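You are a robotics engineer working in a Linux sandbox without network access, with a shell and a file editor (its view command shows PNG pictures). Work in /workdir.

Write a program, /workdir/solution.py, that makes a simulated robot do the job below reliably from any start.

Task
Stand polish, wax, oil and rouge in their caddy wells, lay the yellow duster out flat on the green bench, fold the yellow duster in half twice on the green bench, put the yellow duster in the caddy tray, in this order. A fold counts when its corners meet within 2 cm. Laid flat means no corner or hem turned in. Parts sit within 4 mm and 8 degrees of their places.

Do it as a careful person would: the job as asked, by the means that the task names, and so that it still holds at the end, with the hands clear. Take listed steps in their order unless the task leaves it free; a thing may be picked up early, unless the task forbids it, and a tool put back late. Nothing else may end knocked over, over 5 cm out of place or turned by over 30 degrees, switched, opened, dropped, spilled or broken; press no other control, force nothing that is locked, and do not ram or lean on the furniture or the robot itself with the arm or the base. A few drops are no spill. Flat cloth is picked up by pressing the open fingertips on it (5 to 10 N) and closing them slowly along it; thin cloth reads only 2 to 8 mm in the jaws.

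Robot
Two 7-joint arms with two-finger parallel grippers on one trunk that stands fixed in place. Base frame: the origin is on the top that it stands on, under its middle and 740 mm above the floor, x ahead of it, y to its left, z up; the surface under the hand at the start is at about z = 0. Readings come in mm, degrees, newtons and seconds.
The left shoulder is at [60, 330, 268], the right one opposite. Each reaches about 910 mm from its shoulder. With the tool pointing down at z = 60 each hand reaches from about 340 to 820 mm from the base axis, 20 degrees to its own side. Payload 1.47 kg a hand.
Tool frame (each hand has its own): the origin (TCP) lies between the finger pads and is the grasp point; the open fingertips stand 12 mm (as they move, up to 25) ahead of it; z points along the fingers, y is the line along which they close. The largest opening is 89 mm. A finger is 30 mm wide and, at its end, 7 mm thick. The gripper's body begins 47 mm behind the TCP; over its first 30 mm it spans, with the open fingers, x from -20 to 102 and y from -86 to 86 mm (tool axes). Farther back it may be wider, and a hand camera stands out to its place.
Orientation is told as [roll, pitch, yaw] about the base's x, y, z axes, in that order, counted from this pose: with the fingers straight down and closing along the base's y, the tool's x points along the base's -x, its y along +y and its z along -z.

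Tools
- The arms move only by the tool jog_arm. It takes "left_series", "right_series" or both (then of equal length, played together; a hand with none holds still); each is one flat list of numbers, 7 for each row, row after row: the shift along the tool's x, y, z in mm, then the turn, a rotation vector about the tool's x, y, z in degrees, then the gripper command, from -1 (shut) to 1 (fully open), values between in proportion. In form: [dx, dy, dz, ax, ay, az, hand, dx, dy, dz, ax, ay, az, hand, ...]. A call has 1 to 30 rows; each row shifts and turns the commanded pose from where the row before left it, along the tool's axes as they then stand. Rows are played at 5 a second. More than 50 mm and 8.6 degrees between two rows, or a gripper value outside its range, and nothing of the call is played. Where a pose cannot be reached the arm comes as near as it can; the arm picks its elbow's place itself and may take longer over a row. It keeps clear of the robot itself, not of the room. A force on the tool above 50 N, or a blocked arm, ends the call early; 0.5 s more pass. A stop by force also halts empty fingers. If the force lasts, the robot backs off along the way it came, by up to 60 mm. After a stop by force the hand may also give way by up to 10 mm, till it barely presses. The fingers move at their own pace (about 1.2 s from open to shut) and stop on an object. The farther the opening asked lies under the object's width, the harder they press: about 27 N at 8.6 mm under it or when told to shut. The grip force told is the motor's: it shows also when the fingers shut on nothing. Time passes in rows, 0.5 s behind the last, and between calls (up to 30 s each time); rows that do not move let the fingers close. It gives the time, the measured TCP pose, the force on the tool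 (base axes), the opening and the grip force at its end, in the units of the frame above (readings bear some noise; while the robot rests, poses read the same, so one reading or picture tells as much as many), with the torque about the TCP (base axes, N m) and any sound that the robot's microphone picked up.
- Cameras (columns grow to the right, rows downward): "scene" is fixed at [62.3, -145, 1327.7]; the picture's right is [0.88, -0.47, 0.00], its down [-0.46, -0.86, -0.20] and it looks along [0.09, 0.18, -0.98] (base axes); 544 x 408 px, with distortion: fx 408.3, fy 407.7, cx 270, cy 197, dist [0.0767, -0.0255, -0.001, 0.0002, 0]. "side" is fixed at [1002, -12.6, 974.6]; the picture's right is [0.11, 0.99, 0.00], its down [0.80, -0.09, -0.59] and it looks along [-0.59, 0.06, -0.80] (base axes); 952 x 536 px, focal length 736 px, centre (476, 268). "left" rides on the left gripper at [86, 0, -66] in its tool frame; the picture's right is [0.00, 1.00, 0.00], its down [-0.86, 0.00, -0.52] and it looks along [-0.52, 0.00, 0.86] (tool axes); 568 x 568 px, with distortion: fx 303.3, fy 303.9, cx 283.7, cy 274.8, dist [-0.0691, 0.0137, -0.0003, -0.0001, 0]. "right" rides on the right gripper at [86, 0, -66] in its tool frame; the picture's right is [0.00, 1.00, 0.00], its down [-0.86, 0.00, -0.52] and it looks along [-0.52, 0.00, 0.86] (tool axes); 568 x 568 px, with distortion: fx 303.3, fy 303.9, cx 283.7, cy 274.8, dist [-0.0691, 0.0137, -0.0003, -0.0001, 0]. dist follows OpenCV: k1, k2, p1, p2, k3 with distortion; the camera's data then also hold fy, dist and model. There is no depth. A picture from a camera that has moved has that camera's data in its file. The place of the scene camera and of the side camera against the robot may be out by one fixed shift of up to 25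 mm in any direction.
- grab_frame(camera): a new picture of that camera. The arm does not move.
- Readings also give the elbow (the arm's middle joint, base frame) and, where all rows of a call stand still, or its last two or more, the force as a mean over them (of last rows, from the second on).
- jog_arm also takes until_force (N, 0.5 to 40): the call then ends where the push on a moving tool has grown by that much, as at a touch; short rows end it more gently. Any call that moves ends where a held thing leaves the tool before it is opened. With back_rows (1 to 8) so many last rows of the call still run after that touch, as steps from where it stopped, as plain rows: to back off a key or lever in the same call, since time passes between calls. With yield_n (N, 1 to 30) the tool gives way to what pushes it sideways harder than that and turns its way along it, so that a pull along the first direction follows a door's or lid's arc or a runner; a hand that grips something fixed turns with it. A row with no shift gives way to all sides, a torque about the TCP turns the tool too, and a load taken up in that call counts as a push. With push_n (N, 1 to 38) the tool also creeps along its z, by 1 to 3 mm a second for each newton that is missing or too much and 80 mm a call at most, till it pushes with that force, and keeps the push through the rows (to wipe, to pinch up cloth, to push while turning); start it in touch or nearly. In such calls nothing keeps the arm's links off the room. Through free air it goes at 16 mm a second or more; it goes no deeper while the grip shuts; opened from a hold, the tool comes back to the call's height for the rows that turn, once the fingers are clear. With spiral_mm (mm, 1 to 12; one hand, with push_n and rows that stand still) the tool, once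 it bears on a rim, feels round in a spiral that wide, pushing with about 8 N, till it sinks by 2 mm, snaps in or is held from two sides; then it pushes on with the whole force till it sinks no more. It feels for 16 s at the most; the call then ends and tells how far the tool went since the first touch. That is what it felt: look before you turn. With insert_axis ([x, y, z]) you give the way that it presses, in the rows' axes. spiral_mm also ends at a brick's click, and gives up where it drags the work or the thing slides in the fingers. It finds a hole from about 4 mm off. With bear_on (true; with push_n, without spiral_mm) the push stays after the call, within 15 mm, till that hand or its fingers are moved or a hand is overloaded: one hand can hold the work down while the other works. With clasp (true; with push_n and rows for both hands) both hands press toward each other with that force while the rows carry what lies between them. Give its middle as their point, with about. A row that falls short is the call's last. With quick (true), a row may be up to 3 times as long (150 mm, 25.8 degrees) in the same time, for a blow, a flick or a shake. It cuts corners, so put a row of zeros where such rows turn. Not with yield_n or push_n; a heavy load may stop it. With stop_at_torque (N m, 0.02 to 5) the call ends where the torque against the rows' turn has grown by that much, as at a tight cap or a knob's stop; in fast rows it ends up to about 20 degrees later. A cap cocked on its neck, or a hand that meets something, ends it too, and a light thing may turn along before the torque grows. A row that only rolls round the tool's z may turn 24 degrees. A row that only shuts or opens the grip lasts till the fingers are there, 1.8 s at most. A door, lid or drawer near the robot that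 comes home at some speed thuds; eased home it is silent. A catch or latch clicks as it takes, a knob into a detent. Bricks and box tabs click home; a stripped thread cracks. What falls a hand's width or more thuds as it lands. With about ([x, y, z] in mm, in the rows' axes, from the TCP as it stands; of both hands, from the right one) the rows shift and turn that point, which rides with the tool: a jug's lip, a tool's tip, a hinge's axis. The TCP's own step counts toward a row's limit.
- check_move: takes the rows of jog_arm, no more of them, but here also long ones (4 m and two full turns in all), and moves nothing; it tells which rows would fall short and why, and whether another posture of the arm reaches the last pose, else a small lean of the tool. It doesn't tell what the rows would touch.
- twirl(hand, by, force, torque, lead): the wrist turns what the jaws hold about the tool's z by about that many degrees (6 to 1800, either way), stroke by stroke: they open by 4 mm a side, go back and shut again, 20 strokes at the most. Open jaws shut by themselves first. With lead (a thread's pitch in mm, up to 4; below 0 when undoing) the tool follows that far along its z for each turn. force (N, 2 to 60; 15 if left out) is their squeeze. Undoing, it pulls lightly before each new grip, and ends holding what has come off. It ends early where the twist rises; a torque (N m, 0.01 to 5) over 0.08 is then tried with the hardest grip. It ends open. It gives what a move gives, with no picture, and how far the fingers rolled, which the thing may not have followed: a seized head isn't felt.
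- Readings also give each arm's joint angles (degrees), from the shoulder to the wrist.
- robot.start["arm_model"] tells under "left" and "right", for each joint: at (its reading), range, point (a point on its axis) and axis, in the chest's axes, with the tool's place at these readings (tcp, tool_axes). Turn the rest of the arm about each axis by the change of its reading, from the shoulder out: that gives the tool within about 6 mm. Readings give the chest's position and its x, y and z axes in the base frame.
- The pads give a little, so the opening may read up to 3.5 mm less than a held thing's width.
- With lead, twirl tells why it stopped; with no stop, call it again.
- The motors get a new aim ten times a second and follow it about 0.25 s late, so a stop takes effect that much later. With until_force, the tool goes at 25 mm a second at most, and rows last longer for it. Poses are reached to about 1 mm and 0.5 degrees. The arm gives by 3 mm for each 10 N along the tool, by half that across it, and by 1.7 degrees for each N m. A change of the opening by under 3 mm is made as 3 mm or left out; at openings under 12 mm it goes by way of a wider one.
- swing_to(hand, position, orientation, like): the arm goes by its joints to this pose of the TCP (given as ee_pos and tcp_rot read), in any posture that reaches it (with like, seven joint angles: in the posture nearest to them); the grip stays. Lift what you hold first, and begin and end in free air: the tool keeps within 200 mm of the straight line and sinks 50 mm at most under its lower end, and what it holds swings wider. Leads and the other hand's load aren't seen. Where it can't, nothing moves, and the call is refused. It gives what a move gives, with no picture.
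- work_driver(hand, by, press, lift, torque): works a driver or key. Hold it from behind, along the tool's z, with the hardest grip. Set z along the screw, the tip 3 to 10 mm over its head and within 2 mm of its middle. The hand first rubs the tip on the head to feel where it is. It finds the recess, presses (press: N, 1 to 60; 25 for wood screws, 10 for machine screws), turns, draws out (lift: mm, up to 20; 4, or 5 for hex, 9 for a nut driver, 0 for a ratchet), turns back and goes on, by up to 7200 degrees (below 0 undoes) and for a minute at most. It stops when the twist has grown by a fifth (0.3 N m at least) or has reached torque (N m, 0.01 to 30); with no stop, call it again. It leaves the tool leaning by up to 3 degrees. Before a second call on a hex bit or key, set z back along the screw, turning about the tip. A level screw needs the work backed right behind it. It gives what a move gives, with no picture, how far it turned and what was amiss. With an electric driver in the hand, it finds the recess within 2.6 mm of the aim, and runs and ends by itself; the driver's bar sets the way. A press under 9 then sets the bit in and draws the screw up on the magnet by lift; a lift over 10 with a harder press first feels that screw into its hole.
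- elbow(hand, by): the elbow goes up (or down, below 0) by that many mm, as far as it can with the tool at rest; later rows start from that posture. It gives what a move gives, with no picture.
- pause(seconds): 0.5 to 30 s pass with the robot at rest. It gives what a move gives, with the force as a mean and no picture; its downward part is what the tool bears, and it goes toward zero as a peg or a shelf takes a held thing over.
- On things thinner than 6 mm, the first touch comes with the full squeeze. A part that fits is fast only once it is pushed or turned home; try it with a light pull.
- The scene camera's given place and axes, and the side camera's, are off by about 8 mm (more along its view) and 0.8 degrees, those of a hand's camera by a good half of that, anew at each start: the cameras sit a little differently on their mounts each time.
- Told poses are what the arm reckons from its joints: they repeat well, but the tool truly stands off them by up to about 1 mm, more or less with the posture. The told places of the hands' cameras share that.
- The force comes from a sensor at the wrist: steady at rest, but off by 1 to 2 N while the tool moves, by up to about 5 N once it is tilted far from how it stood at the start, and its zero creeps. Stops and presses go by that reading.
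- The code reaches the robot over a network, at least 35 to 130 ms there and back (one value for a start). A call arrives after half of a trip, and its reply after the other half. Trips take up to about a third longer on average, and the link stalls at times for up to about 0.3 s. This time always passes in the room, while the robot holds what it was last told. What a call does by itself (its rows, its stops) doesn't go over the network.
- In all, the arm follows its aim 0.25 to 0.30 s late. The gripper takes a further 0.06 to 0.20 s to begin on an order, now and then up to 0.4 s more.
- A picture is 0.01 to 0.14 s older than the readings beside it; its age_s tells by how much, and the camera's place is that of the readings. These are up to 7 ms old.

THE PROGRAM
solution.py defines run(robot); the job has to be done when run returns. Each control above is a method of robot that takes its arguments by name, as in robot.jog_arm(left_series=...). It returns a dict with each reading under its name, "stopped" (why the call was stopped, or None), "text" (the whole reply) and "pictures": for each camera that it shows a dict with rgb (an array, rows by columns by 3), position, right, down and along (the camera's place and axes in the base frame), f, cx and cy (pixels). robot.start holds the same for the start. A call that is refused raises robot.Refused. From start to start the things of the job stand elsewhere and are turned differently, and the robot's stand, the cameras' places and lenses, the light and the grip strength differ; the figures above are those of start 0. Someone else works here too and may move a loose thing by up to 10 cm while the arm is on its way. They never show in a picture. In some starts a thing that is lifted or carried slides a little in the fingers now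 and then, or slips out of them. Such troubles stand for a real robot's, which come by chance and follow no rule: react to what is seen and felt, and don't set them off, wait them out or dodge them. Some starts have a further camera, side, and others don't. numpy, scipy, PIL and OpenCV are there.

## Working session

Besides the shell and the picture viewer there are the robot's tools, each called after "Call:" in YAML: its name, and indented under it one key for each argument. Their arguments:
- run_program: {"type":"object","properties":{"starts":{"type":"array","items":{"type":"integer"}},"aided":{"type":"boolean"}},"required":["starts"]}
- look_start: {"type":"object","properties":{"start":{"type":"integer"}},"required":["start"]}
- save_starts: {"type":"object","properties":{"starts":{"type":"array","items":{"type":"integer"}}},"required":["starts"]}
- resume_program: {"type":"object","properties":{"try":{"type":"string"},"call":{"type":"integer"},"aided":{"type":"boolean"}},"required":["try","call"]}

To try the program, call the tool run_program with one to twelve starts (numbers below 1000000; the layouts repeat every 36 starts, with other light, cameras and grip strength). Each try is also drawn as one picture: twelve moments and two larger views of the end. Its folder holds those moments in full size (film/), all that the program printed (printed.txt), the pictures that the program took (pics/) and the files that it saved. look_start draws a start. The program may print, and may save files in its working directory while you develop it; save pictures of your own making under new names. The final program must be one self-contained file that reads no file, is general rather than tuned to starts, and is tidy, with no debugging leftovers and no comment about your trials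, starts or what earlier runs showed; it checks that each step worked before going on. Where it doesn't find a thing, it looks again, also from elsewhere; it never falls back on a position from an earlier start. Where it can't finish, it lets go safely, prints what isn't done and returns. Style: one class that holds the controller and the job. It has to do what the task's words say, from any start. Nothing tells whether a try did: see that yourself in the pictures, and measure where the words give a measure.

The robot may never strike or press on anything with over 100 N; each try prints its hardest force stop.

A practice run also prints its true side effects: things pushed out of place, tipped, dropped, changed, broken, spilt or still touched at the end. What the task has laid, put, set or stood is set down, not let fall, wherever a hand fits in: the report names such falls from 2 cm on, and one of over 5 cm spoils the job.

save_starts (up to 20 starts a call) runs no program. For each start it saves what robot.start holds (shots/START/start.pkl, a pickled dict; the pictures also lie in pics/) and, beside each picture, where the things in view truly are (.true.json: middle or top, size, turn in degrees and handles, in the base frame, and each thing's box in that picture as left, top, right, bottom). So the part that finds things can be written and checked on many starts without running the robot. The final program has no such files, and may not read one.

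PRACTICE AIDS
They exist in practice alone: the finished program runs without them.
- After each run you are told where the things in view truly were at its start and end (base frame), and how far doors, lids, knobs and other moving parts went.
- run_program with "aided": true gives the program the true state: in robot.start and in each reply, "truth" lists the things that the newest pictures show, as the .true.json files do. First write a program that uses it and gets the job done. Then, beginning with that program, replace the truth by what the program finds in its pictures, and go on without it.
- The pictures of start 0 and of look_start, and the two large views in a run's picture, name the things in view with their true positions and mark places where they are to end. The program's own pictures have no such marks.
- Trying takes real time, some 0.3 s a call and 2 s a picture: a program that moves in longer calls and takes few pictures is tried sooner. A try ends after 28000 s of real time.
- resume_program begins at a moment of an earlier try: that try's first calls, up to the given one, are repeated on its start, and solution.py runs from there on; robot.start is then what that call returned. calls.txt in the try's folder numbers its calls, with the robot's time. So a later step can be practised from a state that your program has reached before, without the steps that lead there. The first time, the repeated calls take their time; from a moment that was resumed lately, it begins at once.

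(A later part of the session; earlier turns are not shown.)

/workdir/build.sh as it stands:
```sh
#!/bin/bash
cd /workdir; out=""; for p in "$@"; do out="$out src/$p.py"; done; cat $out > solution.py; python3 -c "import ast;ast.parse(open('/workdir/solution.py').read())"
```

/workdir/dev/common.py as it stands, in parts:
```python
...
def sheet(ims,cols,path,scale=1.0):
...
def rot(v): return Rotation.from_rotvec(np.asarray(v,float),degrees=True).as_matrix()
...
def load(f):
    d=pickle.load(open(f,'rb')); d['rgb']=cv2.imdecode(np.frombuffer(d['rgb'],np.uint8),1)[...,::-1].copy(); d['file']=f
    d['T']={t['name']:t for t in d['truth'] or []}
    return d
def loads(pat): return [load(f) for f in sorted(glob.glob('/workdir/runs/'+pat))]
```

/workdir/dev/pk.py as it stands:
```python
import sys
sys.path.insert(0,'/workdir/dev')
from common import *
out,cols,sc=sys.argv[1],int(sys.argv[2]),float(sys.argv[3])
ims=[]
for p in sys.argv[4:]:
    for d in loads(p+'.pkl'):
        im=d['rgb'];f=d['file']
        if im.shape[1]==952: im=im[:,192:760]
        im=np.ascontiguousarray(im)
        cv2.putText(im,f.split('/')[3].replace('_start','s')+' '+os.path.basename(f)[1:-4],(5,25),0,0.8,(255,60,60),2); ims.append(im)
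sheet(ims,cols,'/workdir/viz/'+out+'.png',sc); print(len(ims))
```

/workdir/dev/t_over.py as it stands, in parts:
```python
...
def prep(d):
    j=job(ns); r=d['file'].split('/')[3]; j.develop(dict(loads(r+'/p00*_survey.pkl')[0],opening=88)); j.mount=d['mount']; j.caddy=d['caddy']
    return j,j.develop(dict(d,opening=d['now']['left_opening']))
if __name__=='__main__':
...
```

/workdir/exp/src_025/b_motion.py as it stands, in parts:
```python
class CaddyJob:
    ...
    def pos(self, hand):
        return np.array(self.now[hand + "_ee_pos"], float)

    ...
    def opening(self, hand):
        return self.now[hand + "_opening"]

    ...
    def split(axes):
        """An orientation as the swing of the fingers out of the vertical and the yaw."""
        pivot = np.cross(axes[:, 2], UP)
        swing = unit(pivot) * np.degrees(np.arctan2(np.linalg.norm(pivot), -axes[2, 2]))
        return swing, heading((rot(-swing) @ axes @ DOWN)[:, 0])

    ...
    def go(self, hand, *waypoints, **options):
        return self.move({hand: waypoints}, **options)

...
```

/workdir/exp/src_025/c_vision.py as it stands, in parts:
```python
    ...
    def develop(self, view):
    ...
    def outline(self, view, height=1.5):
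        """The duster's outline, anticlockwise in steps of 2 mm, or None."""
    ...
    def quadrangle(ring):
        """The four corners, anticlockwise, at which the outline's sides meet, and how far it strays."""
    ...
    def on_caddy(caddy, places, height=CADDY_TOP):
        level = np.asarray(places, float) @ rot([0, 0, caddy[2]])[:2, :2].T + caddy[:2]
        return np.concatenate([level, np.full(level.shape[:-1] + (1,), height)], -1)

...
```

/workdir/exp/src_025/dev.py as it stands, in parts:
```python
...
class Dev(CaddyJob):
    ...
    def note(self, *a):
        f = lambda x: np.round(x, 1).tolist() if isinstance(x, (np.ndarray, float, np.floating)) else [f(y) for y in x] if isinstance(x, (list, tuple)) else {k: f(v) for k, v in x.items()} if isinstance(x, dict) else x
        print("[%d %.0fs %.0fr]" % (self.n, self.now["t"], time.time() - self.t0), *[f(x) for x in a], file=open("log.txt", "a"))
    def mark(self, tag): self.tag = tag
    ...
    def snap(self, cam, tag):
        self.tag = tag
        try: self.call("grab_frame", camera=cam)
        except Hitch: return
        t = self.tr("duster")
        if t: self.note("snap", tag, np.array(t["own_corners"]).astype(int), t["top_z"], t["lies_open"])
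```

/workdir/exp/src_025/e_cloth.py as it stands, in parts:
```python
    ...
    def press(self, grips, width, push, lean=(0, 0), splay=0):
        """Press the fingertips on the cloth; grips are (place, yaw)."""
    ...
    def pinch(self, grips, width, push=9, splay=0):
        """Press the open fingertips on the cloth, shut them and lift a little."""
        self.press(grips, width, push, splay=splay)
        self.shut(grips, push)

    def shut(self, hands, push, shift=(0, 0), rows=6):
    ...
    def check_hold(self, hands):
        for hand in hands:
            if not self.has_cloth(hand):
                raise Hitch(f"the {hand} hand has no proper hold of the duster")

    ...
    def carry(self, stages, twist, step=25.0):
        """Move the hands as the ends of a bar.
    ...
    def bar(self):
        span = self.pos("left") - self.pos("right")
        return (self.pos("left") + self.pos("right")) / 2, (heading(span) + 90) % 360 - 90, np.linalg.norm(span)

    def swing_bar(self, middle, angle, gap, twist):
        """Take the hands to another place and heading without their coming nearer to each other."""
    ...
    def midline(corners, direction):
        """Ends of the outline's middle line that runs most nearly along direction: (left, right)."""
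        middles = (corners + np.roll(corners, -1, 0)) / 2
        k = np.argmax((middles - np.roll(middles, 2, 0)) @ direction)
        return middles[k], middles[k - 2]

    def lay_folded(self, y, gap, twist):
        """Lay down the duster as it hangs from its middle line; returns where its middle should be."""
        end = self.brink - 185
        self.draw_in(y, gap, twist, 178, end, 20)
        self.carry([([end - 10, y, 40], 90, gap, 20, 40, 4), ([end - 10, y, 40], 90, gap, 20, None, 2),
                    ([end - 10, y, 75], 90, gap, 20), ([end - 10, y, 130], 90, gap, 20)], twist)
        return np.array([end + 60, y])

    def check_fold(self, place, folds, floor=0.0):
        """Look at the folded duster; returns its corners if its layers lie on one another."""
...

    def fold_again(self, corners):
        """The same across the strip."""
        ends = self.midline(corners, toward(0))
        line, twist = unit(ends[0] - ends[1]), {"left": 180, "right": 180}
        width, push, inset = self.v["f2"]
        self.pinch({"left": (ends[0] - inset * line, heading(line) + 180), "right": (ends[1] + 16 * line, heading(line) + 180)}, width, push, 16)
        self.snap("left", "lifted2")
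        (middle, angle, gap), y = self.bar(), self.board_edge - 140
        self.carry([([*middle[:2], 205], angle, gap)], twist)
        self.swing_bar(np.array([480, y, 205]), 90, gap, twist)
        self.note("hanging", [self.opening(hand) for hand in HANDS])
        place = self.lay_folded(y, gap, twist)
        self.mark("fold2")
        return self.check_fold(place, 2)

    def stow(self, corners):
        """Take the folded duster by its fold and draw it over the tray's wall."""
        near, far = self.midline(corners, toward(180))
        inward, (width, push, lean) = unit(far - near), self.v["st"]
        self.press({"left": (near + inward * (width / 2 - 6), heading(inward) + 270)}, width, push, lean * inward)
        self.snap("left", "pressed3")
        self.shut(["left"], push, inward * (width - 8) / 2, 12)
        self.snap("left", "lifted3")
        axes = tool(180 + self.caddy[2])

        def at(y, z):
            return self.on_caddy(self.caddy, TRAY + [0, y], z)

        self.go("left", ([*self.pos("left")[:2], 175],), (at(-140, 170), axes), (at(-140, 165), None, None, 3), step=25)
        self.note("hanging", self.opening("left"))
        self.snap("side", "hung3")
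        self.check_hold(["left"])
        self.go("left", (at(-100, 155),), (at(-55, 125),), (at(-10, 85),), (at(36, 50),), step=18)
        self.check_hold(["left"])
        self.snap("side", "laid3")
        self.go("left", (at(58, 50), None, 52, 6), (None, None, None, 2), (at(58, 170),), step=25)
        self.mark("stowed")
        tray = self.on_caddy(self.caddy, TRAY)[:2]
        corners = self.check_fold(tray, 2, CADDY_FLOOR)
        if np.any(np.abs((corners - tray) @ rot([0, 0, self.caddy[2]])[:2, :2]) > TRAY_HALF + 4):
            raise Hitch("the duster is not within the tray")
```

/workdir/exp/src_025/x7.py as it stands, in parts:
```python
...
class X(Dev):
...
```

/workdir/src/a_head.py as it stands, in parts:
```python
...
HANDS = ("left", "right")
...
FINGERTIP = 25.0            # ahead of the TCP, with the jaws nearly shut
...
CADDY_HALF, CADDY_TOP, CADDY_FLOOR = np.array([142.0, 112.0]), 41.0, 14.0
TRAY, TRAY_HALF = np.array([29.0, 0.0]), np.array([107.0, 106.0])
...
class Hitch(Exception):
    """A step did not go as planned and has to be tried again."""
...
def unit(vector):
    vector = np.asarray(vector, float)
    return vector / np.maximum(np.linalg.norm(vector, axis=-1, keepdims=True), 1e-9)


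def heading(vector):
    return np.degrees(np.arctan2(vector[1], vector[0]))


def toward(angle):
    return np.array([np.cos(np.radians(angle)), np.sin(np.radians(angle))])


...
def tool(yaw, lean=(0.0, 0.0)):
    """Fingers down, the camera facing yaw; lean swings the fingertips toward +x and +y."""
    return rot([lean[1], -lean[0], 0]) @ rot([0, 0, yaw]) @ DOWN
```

View /workdir/viz/f2.png

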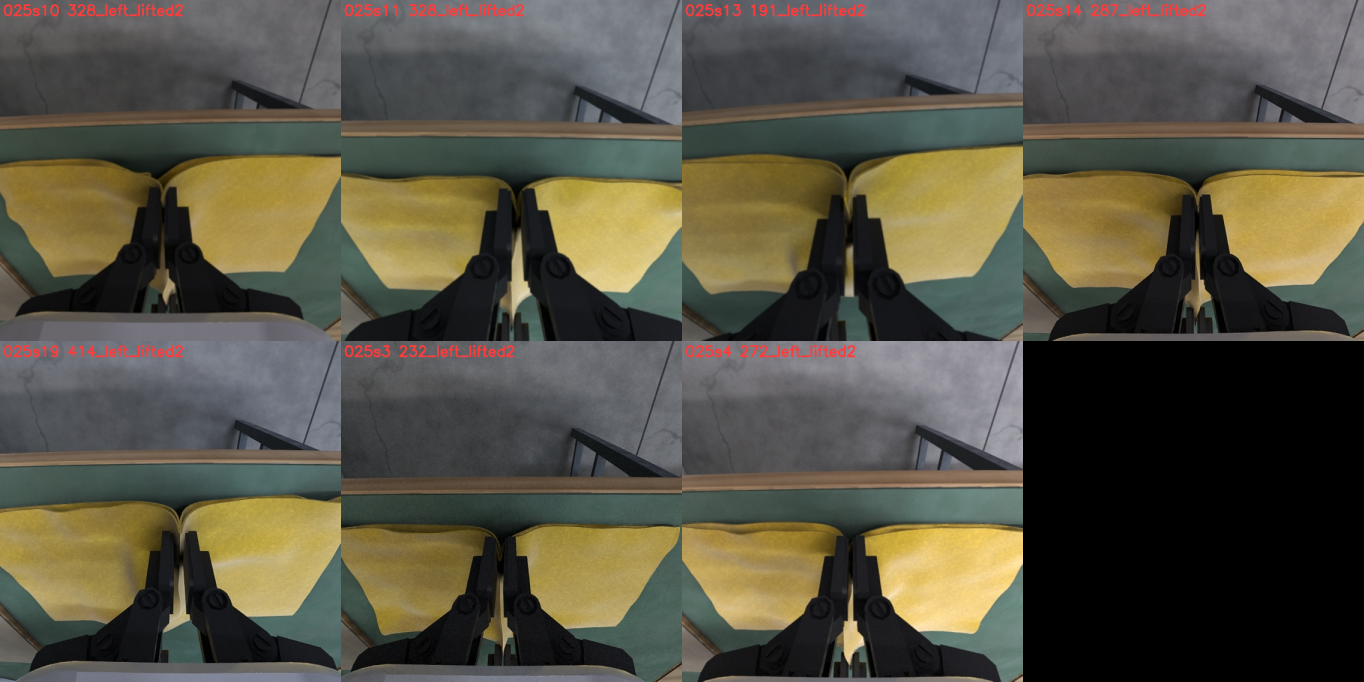

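```bash
cd /workdir; python3 dev/pk.py f3 4 0.6 '025_start11/p*3' '025_start11/p*stowed' '025_start3/p*3'  '025_start3/p*stowed'; ls runs/025_start11/*3.pkl runs/025_start3/*3.pkl
```

```text
12
runs/025_start11/p344_left_pressed3.pkl
runs/025_start11/p347_left_lifted3.pkl
runs/025_start11/p349_side_hung3.pkl
runs/025_start11/p351_side_laid3.pkl
runs/025_start3/p248_left_pressed3.pkl
runs/025_start3/p251_left_lifted3.pkl
runs/025_start3/p253_side_hung3.pkl
runs/025_start3/p255_side_laid3.pkl
```

View /workdir/viz/f3.png

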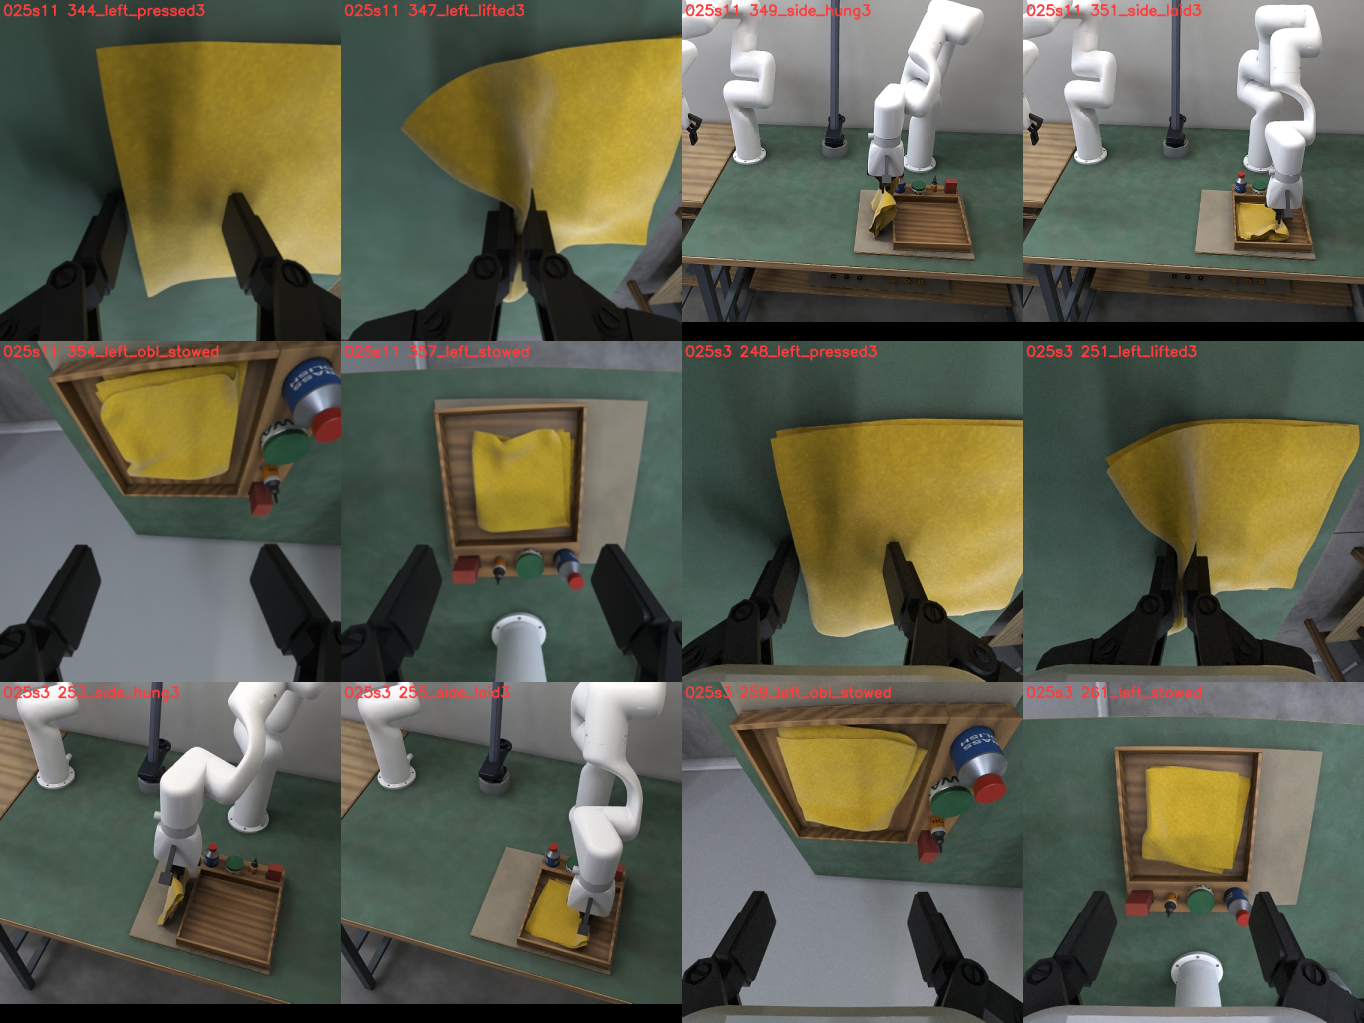

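```bash
cd /workdir; python3 - <<'E'
p='src/e_cloth.py'; s=open(p).read()
i=s.index("    def fold_again(self")
s=s[:i]+'''    def fold_again(self, corners):
        """The same across the strip."""
        ends = self.midline(corners, toward(0))
        line, twist = unit(ends[0] - ends[1]), {"left": 180, "right": 180}
        width, push, inset = self.v["f2"]
        self.pinch({"left": (ends[0] - inset * line, heading(line) + 180), "right": (ends[1] + 14 * line, heading(line) + 180)}, width, push, 22)
        self.snap("left", "lifted2")
        opened, deeper, always = self.v["re"]
        for again in range(3):
            # At the hems the lower layer may lie just under the jaws.
            if self.opening("left") > 3.3 and (again or not always):
                break
            point = self.pos("left")
            self.grip["left"] = 2.0
            self.go("left", (None, None, opened, 4), ([*point[:2], FINGERTIP + deeper],), step=6, yield_n=30)
            self.snap("left", "open2")
            self.go("left", (None, None, 0, 5), (None, None, None, 3), (point,), yield_n=30)
            self.note("regripped", self.opening("left"), point)
            self.snap("left", "regrip2")
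        (middle, angle, gap), y = self.bar(), self.board_edge - 140
        self.carry([([*middle[:2], 205], angle, gap)], twist)
        self.swing_bar(np.array([480, y, 205]), 90, gap, twist)
        self.note("hanging", [self.opening(hand) for hand in HANDS])
        place = self.lay_folded(y, gap, twist)
        self.mark("fold2")
        return self.check_fold(place, 2)

    def stow(self, corners):
        """Take the folded duster by its fold and trail it over the tray's wall."""
        near, far = self.midline(corners, toward(180))
        inward, (width, push, lean) = unit(far - near), self.v["st"]
        low, high, end, slant = self.v["dr"]
        self.press({"left": (near + inward * (width / 2 - 6), heading(inward) + 270)}, width, push, lean * inward)
        self.shut(["left"], push, inward * (width - 8) / 2, 12)

        def at(y, z):
            return self.on_caddy(self.caddy, TRAY + [0, y], z)

        start = self.pos("left")[:2] - 40 * inward
        guides = np.array([start, start - 70 * inward, at(-330, 0)[:2], at(-190, 0)[:2]])
        tail, path = start + 80 * inward, []
        for share in np.linspace(0, 1, 12):
            place = np.array([1, 3, 3, 1]) * share ** np.arange(4) * (1 - share) ** np.arange(3, -1, -1) @ guides
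            tail = place + 80 * unit(tail - place)
            path.append(([*place, low + 9 * share], tool(heading(tail - place) + 270)))
        self.go("left", *path, step=20)
        self.snap("side", "drag3")
        self.snap("left", "drag3")
        yaw = 180 + self.caddy[2]
        self.go("left", (at(-150, high), tool(yaw)), (at(-70, high),), (at(0, 75), tool(yaw, (0, -slant / 2))), (at(end, 52), tool(yaw, (0, -slant))), step=15)
        self.note("dragged", self.opening("left"))
        self.check_hold(["left"])
        self.snap("left", "laid3")
        self.go("left", (at(end + 8, 52), None, 30, 4), (None, None, None, 2), (at(end + 30, 90),), (at(end + 30, 170),), step=15)
        self.mark("stowed")
        tray = self.on_caddy(self.caddy, TRAY)[:2]
        corners = self.check_fold(tray, 2, CADDY_FLOOR)
        if np.any(np.abs((corners - tray) @ rot([0, 0, self.caddy[2]])[:2, :2]) > TRAY_HALF + 4):
            raise Hitch("the duster is not within the tray")
'''
open(p,'w').write(s)
E
cat > dev/mkres.py <<'E'
# writes src/xr.py: resume driver with embedded states
import sys; sys.path.insert(0,'/workdir/dev')
from common import *
S={}
for f in sorted(glob.glob('/workdir/runs/02[5-9]_start*/p*_left_fold[12].pkl')+glob.glob('/workdir/runs/03*_start*/p*_left_fold[12].pkl')):
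    d=pickle.load(open(f,'rb')); n=d['n']
    t=[l.split()[1] for l in open(os.path.dirname(f)+'/calls.txt') if l.split()[0]==str(n)]
    c=[x for x in d['truth'] or [] if 'duster' in x['name']]
    if not t or not c: continue
    S[tuple(np.round(d['now']['left_joint angles'],1).tolist()[:3])+(round(float(t[0])),)]=(d['tag'],np.round(d['mount'],2).tolist(),np.round(d['caddy'],1).tolist(),np.round(d['spot'],1).tolist(),np.mean(np.array(c[0]['own_corners']),0).round().tolist())
open('/workdir/src/xs.py','w').write('STATES = %r\n'%S)
print(len(S))
E
python3 dev/mkres.py; cat > src/xr.py <<'E'
def run(robot):
    import os
    j = X(robot); j.rng = rng = np.random.default_rng(int.from_bytes(os.urandom(4), "little"))
    key = min(STATES, key=lambda k: abs(k[3] - robot.start["t"]) + np.abs(np.subtract(k[:3], robot.start["left_joint angles"][:3])).sum())
    tag, mount, caddy, spot, _ = STATES[key]
    j.mount, j.caddy, j.spot = map(np.array, (mount, caddy, spot)); j.brink, j.board_edge = j.spot + [179, 200]; j.splay = 0
    j.v = dict(f2=(50, 19, 4), re=(34, 4, 1), st=(60, 10, 2), dr=(70, 100, 60, 25))
    try:
        q = open("/workdir/exp/queue.txt").read().splitlines(); j.v.update(eval("dict(%s)" % q[0])); open("/workdir/exp/queue.txt", "w").write("\n".join(q[1:]))
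    except Exception as e: j.note("no queue", e)
    j.note("VARIANT", j.v)
    view = j.develop(dict(robot.start["pictures"]["left"], opening=88))
    corners = j.quadrangle(j.outline(view, 4 if tag == "fold1" else 8))[0]
    try:
        j.stow(j.fold_again(corners) if tag == "fold1" else corners); j.note("STOWED")
    except Hitch as e: j.note("CYCLE HITCH", e)
E
printf 're=(34,4,1)\nre=(34,4,0)\n' > exp/queue.txt; ./build.sh a_head b_motion c_vision c2_parts d_parts e_cloth dev xb xs xr; cat dev/dry6.py | head -70
```

```text
17
from dry4 import *
for edge in (120,70):
    r=Dry(); j=J(r); j.note=j.mark=j.snap=lambda *a:None; j.v=dict(ahead=46,ahead0=30,w1=50,rel='press',f2=(50,19,16),st=(66,7,2))
    j.caddy=np.array([400,edge+231,0.]); j.brink=598; j.board_edge=edge; j.spot=np.array([584,edge-35])-165
    j.poses={n:(j.on_caddy(j.caddy,S['WELLS'][n],14),np.eye(3)) for n in S['PARTS']}
    j.picture=lambda:None
    def cf(place,folds,floor=0.):
        j.look_from([place[0] - 20, place[1] + 20 * (folds == 1), floor + (440, 320)[folds - 1]], [*place, floor], 180)
        return square(place,0,168,335 if folds==1 else 168)[0]
    j.check_fold=cf
    home=lambda: j.look_from([j.spot[0]-15,j.spot[1]+100,560],[j.spot[0]-15,j.spot[1],0],180)
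    for turn in (0,8,-8):
        P,ring=square(j.spot,turn)
        r.tag='hem %d'%turn; home(); print(j.by_hem(ring,52,['near']))
        P2,ring2=square(j.spot,turn,260,335); r.tag='hemn %d'%turn; home(); print(j.by_hem(ring2,52,['left']))
        for f2 in ((50,19,16),(50,19,4)):
            j.v['f2']=f2
            r.tag='f1 %d'%turn; home(); c=j.fold_once(P); r.tag='f2'; c=j.fold_again(c); r.tag='stow'; j.stow(c)
    for k,v in r.warn.items(): print(k,len(v),v[0],max(v,key=lambda w:w[2]))
    for nm,at,yaw in (('polish',(479,edge+270,33),-61),('oil',(335,edge+140,24),0),('wax',(300,edge+95,33),10)):
        pose=(np.array(at,float),S['rot']([0,0,yaw])@S['rot']([0,90,0])); r.tag='nudge'+nm; home(); j.note=print
        j.nudge(nm,pose,j.obstacles({})); print(j.plan_grasp.__name__)
    for k,v in r.warn.items():
        if 'nudge' in str(k): print(k,len(v),v[0])
```

```bash
cd /workdir/dev; sed -e "s/j.v=dict(ahead=46.*/j.v=dict(f2=(50, 19, 4), re=(34, 4, 1), st=(60, 10, 2), dr=(70, 100, 60, 25))/" -e "s/for f2 in .*/for f2 in ((50,19,4),):/" -e '/for nm,at,yaw/,$d' dry6.py > dry7.py; python3 dry7.py
```

```text
left
near
left
near
left
near
left
near
left
near
left
near
```

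Call:
resume_program:
  try: "025_start13"
  call: 184
  aided: true

```text
start 13: the program ran to its end; ended at 484 s after 23 calls; force stops 0; side effects: none; picture: runs/026_start13/film.png
truly, at the start (base frame, mm): small oil bottle middle [512.0, 170.0, 53.0], turned 90.0 degrees; brass polish bottle middle [366.0, 156.0, 57.0], turned -159.0 degrees; wax tin middle [533.0, 103.0, 30.0], turned -108.0 degrees; red rouge bar middle [438.0, 134.0, 44.0], turned -45.0 degrees; yellow duster middle [378.0, -71.0, 21.0], its own corners [[414.0, -21.0, 2.0], [493.0, -63.0, 1.0], [342.0, -51.0, 44.0], [289.0, -4.0, 1.0]], 22% lying open; green bench top [200.0, 195.0, 0.0], turned -90.0 degrees; caddy tray top [429.0, 351.0, 14.0], turned 90.0 degrees; oak polishing caddy middle [400.0, 351.0, 25.0], turned 90.0 degrees; polishing board middle [400.0, 295.0, 5.0], turned 90.0 degrees
truly, at the end (base frame, mm): brass polish bottle middle [290.0, 266.0, 62.0], turned -9.0 degrees; wax tin middle [292.0, 328.0, 39.0], turned 55.0 degrees; yellow duster middle [495.0, -35.0, 8.0], its own corners [[552.0, 75.0, 1.0], [541.0, 70.0, 1.0], [611.0, -99.0, 7.0], [610.0, -28.0, -1.0]], 30% lying open; green bench top [200.0, 195.0, 0.0], turned -90.0 degrees; caddy tray top [429.0, 351.0, 14.0], turned 90.0 degrees; polishing board middle [400.0, 295.0, 5.0], turned 90.0 degrees; oak polishing caddy middle [400.0, 351.0, 25.0], turned 90.0 degrees
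```

```bash
cd /workdir; cat runs/026_start13/log.txt | cut -c1-250; cat exp/queue.txt; ls runs/026_start13/*.pkl; python3 dev/pk.py a 4 0.6 '026_start13/p*'
```

```text
[0 430s 0r] VARIANT {'f2': [50, 19, 4], 're': [34, 4, 1], 'st': [60, 10, 2], 'dr': [70, 100, 60, 25]}
[5 446s 75r] pinched [['left', [568.6, -85.6, 27.4], [-0.6, 2.7, 18.9], 8.3], ['right', [422.3, -75.1, 30.0], [-0.8, 4.0, 20.1], 7.6]]
[6 447s 84r] lifted [2.5, 3.2]
[7 447s 86r] snap lifted2 [[573, -233, 3], [574, 64, 3], [575, 67, 1], [573, -233, 1]] 40.0 0.5
[9 451s 104r] snap open2 [[572, -234, 3], [574, 64, 3], [575, 67, 1], [571, -234, 1]] 40.0 0.5
[10 459s 139r] regripped 7.2 [562.9, -83.4, 45.7]
[11 459s 141r] snap regrip2 [[583, -219, 2], [582, 47, 1], [574, 65, 1], [576, -226, 1]] 48.0 0.4
[13 465s 186r] hanging [2.9, 3.2]
[15 468s 206r] snap hung [[640, 75, 38], [639, 66, 42], [653, -59, -26], [667, -18, -19]] 202.0 0.1
[23 484s 257r] TRUE fold2 [[552, 75, 1], [541, 70, 1], [611, -99, 7], [610, -28, -1]] 27.0 30.0 max 183.8
[23 484s 257r] folded [[402.0, -102.3], [587.5, -98.7], [548.1, 72.4], [387.4, 59.6]] excess [-3.8, -2.4, 10.7, 20.6] blunt 4.8 wavy 30.4
[23 484s 257r] CYCLE HITCH the duster's corners do not meet
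re=(34,4,0)runs/026_start13/p007_left_lifted2.pkl
runs/026_start13/p009_left_open2.pkl
runs/026_start13/p011_left_regrip2.pkl
runs/026_start13/p015_side_hung.pkl
runs/026_start13/p020_left_obl_fold2.pkl
runs/026_start13/p023_left_fold2.pkl
6
```

View /workdir/viz/a.png

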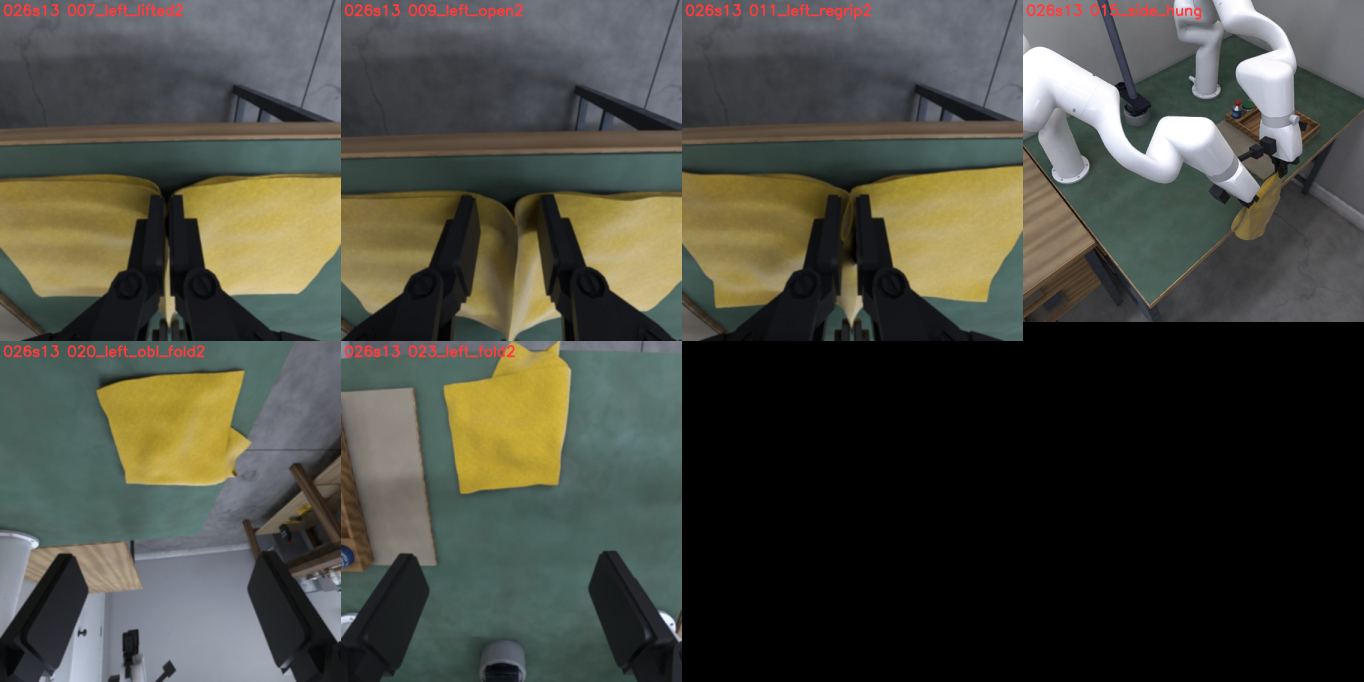

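```bash
cd /workdir; for d in runs/025_start{10,11,13,14,19,3,4} runs/026_start13; do echo == $d; grep -E "TRUE fold1|snap lifted2|snap regrip|snap open" $d/log.txt | cut -c1-150;  grep -B2 "snap lifted2" $d/log.txt | head -2 | cut -c1-200; done; python3 - <<'E'
import sys; sys.path.insert(0,'/workdir/dev')
from common import *
ims=[]
for d in loads('025_start*/p*lifted2.pkl')+loads('026_start13/p0[01]*_left_*2.pkl'):
    im=np.ascontiguousarray(cv2.resize(d['rgb'][250:420,190:390],None,fx=2,fy=2,interpolation=cv2.INTER_CUBIC)); im=np.clip((im/255.)**0.7*255,0,255).astype(np.uint8)
    cv2.putText(im,d['file'].split('/')[3].replace('_start','s')+' '+d['tag']+' %.1f'%d['now']['left_opening'],(5,25),0,0.7,(255,60,60),2); ims.append(im)
sheet(ims,4,'/workdir/viz/a.png',0.9)
E
```

```text
== runs/025_start10
[321 722s 2037r] TRUE fold1 [[568, 85, 1], [568, 82, 3], [567, -252, 2], [568, -249, 1]] 8.0 50.0 max 337.0
[328 740s 2101r] snap lifted2 [[570, 63, 1], [569, 61, 3], [572, -228, 3], [571, -228, 1]] 48.0 0.4
[326 739s 2092r] pinched [['left', [555.0, -84.0, 26.9], [0.5, -0.2, 10.4], 2.9], ['right', [420.2, -78.2, 29.7], [0.2, 0.2, 10.4], 3.5]]
[327 740s 2098r] lifted [2.9, 3.5]
== runs/025_start11
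[321 764s 2092r] TRUE fold1 [[567, -248, 1], [566, 86, 1], [567, 87, 2], [567, -238, 3]] 16.0 51.0 max 335.0
[328 779s 2143r] snap lifted2 [[565, -227, 1], [571, 63, 1], [572, 64, 2], [565, -217, 3]] 45.0 0.4
[326 778s 2132r] pinched [['left', [567.7, -81.9, 24.7], [-1.4, 1.1, 20.9], 6.0], ['right', [420.9, -76.0, 29.2], [2.0, -1.2, 14.8], 4.4]]
[327 779s 2141r] lifted [5.6, 4.0]
== runs/025_start13
[184 429s 1082r] TRUE fold1 [[567, -252, 2], [568, 83, 3], [570, 86, 1], [567, -249, 1]] 8.0 50.0 max 338.0
[191 448s 1215r] snap lifted2 [[576, -223, 3], [580, 52, 3], [579, 61, 1], [575, -222, 1]] 40.0 0.4
[189 446s 1197r] pinched [['left', [552.2, -96.4, 27.4], [1.7, 1.0, 18.8], 4.0], ['right', [420.5, -63.6, 29.7], [-1.5, 0.8, 14.3], 7.6]]
[190 448s 1213r] lifted [4.0, 3.2]
== runs/025_start14
[280 632s 1599r] TRUE fold1 [[569, -300, 1], [569, -298, 3], [571, 37, 5], [569, 32, 1]] 9.0 52.0 max 337.0
[287 660s 1736r] snap lifted2 [[570, -281, 1], [570, -278, 3], [573, 18, 5], [571, 13, 1]] 44.0 0.5
[285 659s 1725r] pinched [['left', [560.8, -133.1, 27.0], [1.2, 1.9, 18.6], 8.4], ['right', [424.7, -127.7, 29.1], [-3.2, -0.8, 20.2], 8.7]]
[286 660s 1734r] lifted [2.3, 3.5]
== runs/025_start19
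[407 982s 2240r] TRUE fold1 [[567, -251, 5], [568, 81, 3], [572, 85, 1], [566, -247, 1]] 13.0 51.0 max 336.1
[414 1001s 2308r] snap lifted2 [[580, -224, 4], [560, 70, 3], [563, 74, 1], [577, -221, 1]] 43.0 0.4
[412 999s 2298r] pinched [['left', [554.0, -96.5, 27.0], [5.1, -0.1, 19.2], 7.0], ['right', [421.3, -67.9, 29.0], [-3.8, -6.6, 19.1], 8.3]]
[413 1001s 2306r] lifted [7.0, 4.5]
== runs/025_start3
[224 526s 1339r] TRUE fold1 [[568, -248, 1], [569, -241, 3], [569, 88, 4], [567, 85, 1]] 24.0 50.0 max 336.0
[232 545s 1402r] snap lifted2 [[569, -228, 1], [570, -223, 3], [575, 63, 5], [573, 62, 1]] 44.0 0.4
[230 544s 1388r] pinched [['left', [569.7, -84.5, 27.4], [-0.9, 1.9, 19.4], 5.9], ['right', [426.5, -76.0, 29.7], [-0.1, 0.4, 19.0], 8.1]]
[231 545s 1400r] lifted [5.6, 2.0]
== runs/025_start4
[265 653s 1947r] TRUE fold1 [[569, 33, 1], [565, -300, 9], [560, -305, 8], [570, 27, 3]] 10.0 51.0 max 338.2
[272 672s 2019r] snap lifted2 [[571, 13, 1], [565, -284, 9], [563, -286, 9], [572, 7, 3]] 45.0 0.4
[270 671s 2011r] pinched [['left', [566.9, -140.0, 27.4], [-1.1, 0.4, 21.6], 3.0], ['right', [421.5, -131.1, 28.8], [2.3, 1.0, 6.7], 3.7]]
[271 672s 2017r] lifted [3.0, 3.7]
== runs/026_start13
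[7 447s 86r] snap lifted2 [[573, -233, 3], [574, 64, 3], [575, 67, 1], [573, -233, 1]] 40.0 0.5
[9 451s 104r] snap open2 [[572, -234, 3], [574, 64, 3], [575, 67, 1], [571, -234, 1]] 40.0 0.5
[11 459s 141r] snap regrip2 [[583, -219, 2], [582, 47, 1], [574, 65, 1], [576, -226, 1]] 48.0 0.4
[5 446s 75r] pinched [['left', [568.6, -85.6, 27.4], [-0.6, 2.7, 18.9], 8.3], ['right', [422.3, -75.1, 30.0], [-0.8, 4.0, 20.1], 7.6]]
[6 447s 84r] lifted [2.5, 3.2]
```

View /workdir/viz/a.png

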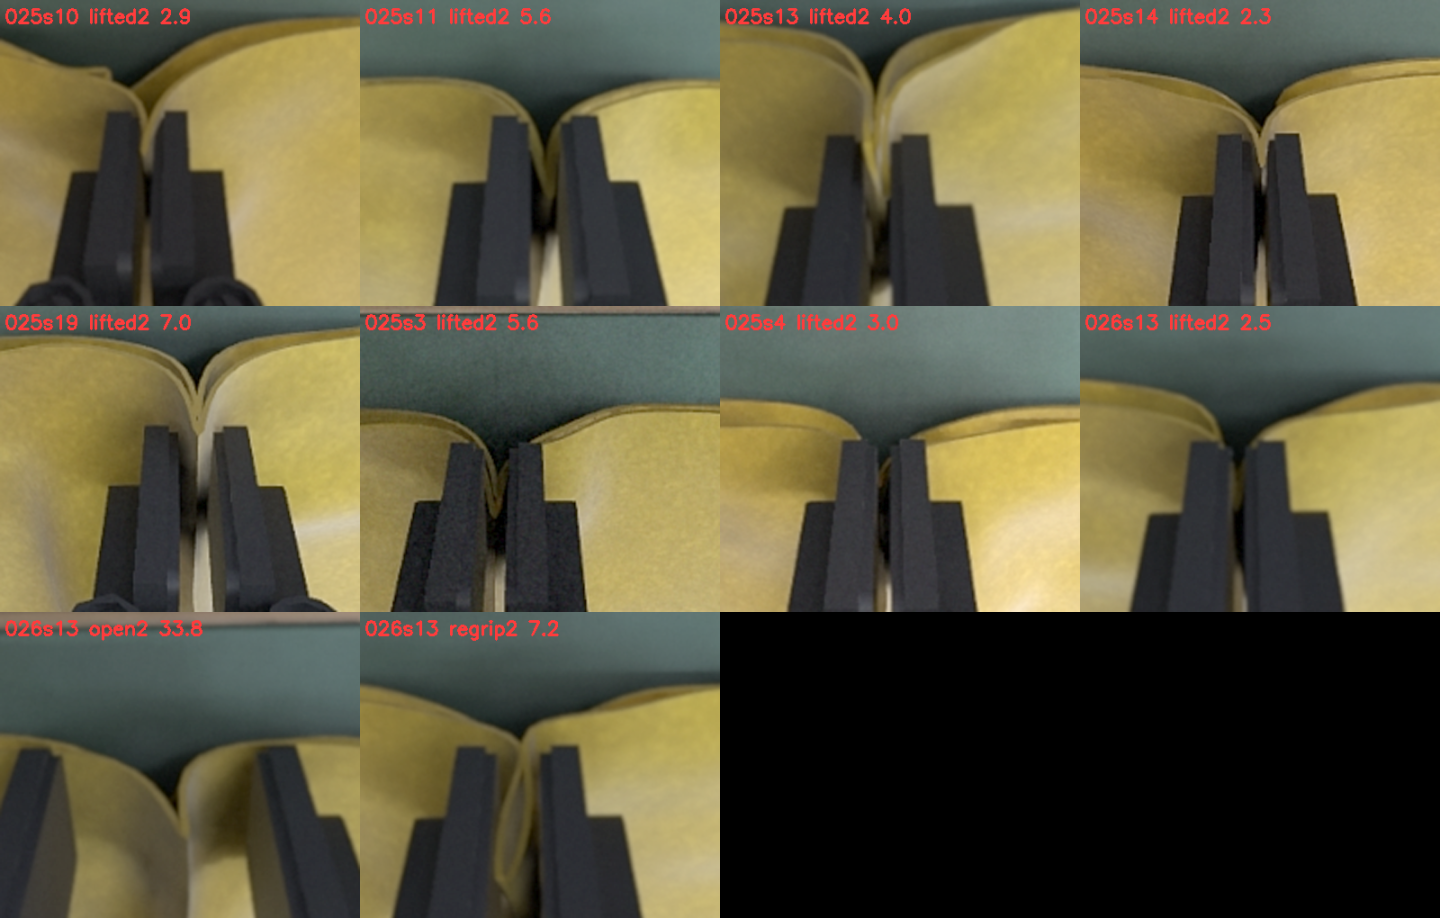

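```bash
cd /workdir; python3 - <<'E'
p='src/e_cloth.py'; s=open(p).read()
s=s.replace('''        self.shut(grips, push)
''','''        self.shut(grips, push, rows=6 if width < 55 else 12)
''')
i=s.index('''        opened, deeper, always = self.v["re"]'''); k=s.index('''        (middle, angle, gap), y = self.bar(), self.board_edge - 140''')
s=s[:i]+s[k:]
open(p,'w').write(s)
E
printf 'f2=(70,12,6)\nf2=(62,10,6)\n' > exp/queue.txt; ./build.sh a_head b_motion c_vision c2_parts d_parts e_cloth dev xb xs xr
```

```text
(no output)
```

Call:
resume_program:
  try: "025_start13"
  call: 184
  aided: true

```text
start 13: the program ran to its end; ended at 521 s after 38 calls; force stops 0; side effects: none; picture: runs/027_start13/film.png
truly, at the start (base frame, mm): small oil bottle middle [512.0, 170.0, 53.0], turned 90.0 degrees; brass polish bottle middle [366.0, 156.0, 57.0], turned -159.0 degrees; wax tin middle [533.0, 103.0, 30.0], turned -108.0 degrees; red rouge bar middle [438.0, 134.0, 44.0], turned -45.0 degrees; yellow duster middle [378.0, -71.0, 21.0], its own corners [[414.0, -21.0, 2.0], [493.0, -63.0, 1.0], [342.0, -51.0, 44.0], [289.0, -4.0, 1.0]], 22% lying open; green bench top [200.0, 195.0, 0.0], turned -90.0 degrees; caddy tray top [429.0, 351.0, 14.0], turned 90.0 degrees; oak polishing caddy middle [400.0, 351.0, 25.0], turned 90.0 degrees; polishing board middle [400.0, 295.0, 5.0], turned 90.0 degrees
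truly, at the end (base frame, mm): small oil bottle middle [291.0, 381.0, 58.0], turned -166.0 degrees; brass polish bottle middle [290.0, 266.0, 62.0], turned -9.0 degrees; wax tin middle [292.0, 328.0, 39.0], turned 55.0 degrees; red rouge bar middle [292.0, 436.0, 49.0], turned 90.0 degrees; yellow duster middle [426.0, 352.0, 19.0], its own corners [[512.0, 287.0, 16.0], [496.0, 261.0, 16.0], [477.0, 249.0, 16.0], [503.0, 276.0, 16.0]], 27% lying open; green bench top [200.0, 195.0, 0.0], turned -90.0 degrees; caddy tray top [429.0, 351.0, 14.0], turned 90.0 degrees; oak polishing caddy middle [400.0, 351.0, 25.0], turned 90.0 degrees; polishing board middle [400.0, 295.0, 5.0], turned 90.0 degrees
```

```bash
cd /workdir; cat runs/027_start13/log.txt | cut -c1-250; python3 dev/pk.py a 4 0.6 '027_start13/p*'
```

```text
[0 430s 0r] VARIANT {'f2': [70, 12, 6], 're': [34, 4, 1], 'st': [60, 10, 2], 'dr': [70, 100, 60, 25]}
[5 455s 156r] pinched [['left', [563.7, -86.3, 27.3], [0.2, -0.9, 12.4], 6.8], ['right', [418.1, -80.3, 29.5], [-0.7, -1.1, 14.4], 7.2]]
[6 456s 168r] lifted [4.0, 6.8]
[7 456s 170r] snap lifted2 [[571, -212, 2], [569, 45, 2], [565, 55, 1], [570, -209, 1]] 60.0 0.4
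[9 462s 217r] hanging [4.0, 6.5]
[11 465s 237r] snap hung [[649, 73, 51], [626, 60, 44], [629, 43, 16], [642, 66, 46]] 207.0 0.1
[19 482s 298r] TRUE fold2 [[550, 71, 3], [542, 65, 1], [571, 47, 1], [549, 68, 2]] 20.0 28.0 max 34.1
[19 482s 298r] folded [[386.5, -99.8], [552.8, -101.3], [551.1, 69.5], [381.7, 66.0]] excess [0.9, 1.4, 4.5, 5.8] blunt 5.3 wavy 14.6
[25 495s 339r] pinched [['left', [435.0, -18.5, 28.6], [-3.0, 0.3, 10.0], 11.5]]
[26 496s 350r] lifted [3.6]
[28 502s 388r] snap drag3 [[512, 64, 4], [500, 50, 2], [481, 32, 1], [505, 57, 1]] 88.0 0.2
[29 502s 391r] snap drag3 [[512, 64, 4], [500, 50, 2], [481, 32, 1], [505, 57, 1]] 88.0 0.2
[30 506s 429r] dragged 3.6
[31 506s 433r] snap laid3 [[512, 287, 18], [496, 261, 16], [477, 250, 16], [503, 276, 16]] 59.0 0.2
[38 521s 465r] TRUE stowed [[512, 287, 16], [496, 261, 16], [477, 249, 16], [503, 276, 16]] 43.0 27.0 max 51.7
[38 521s 465r] folded [[333.1, 284.2], [495.9, 253.3], [511.6, 434.6], [350.4, 437.0]] excess [-11.2, -3.8, 0.7, 16.9] blunt 10.3 wavy 10.7
[38 521s 465r] STOWED
9
```

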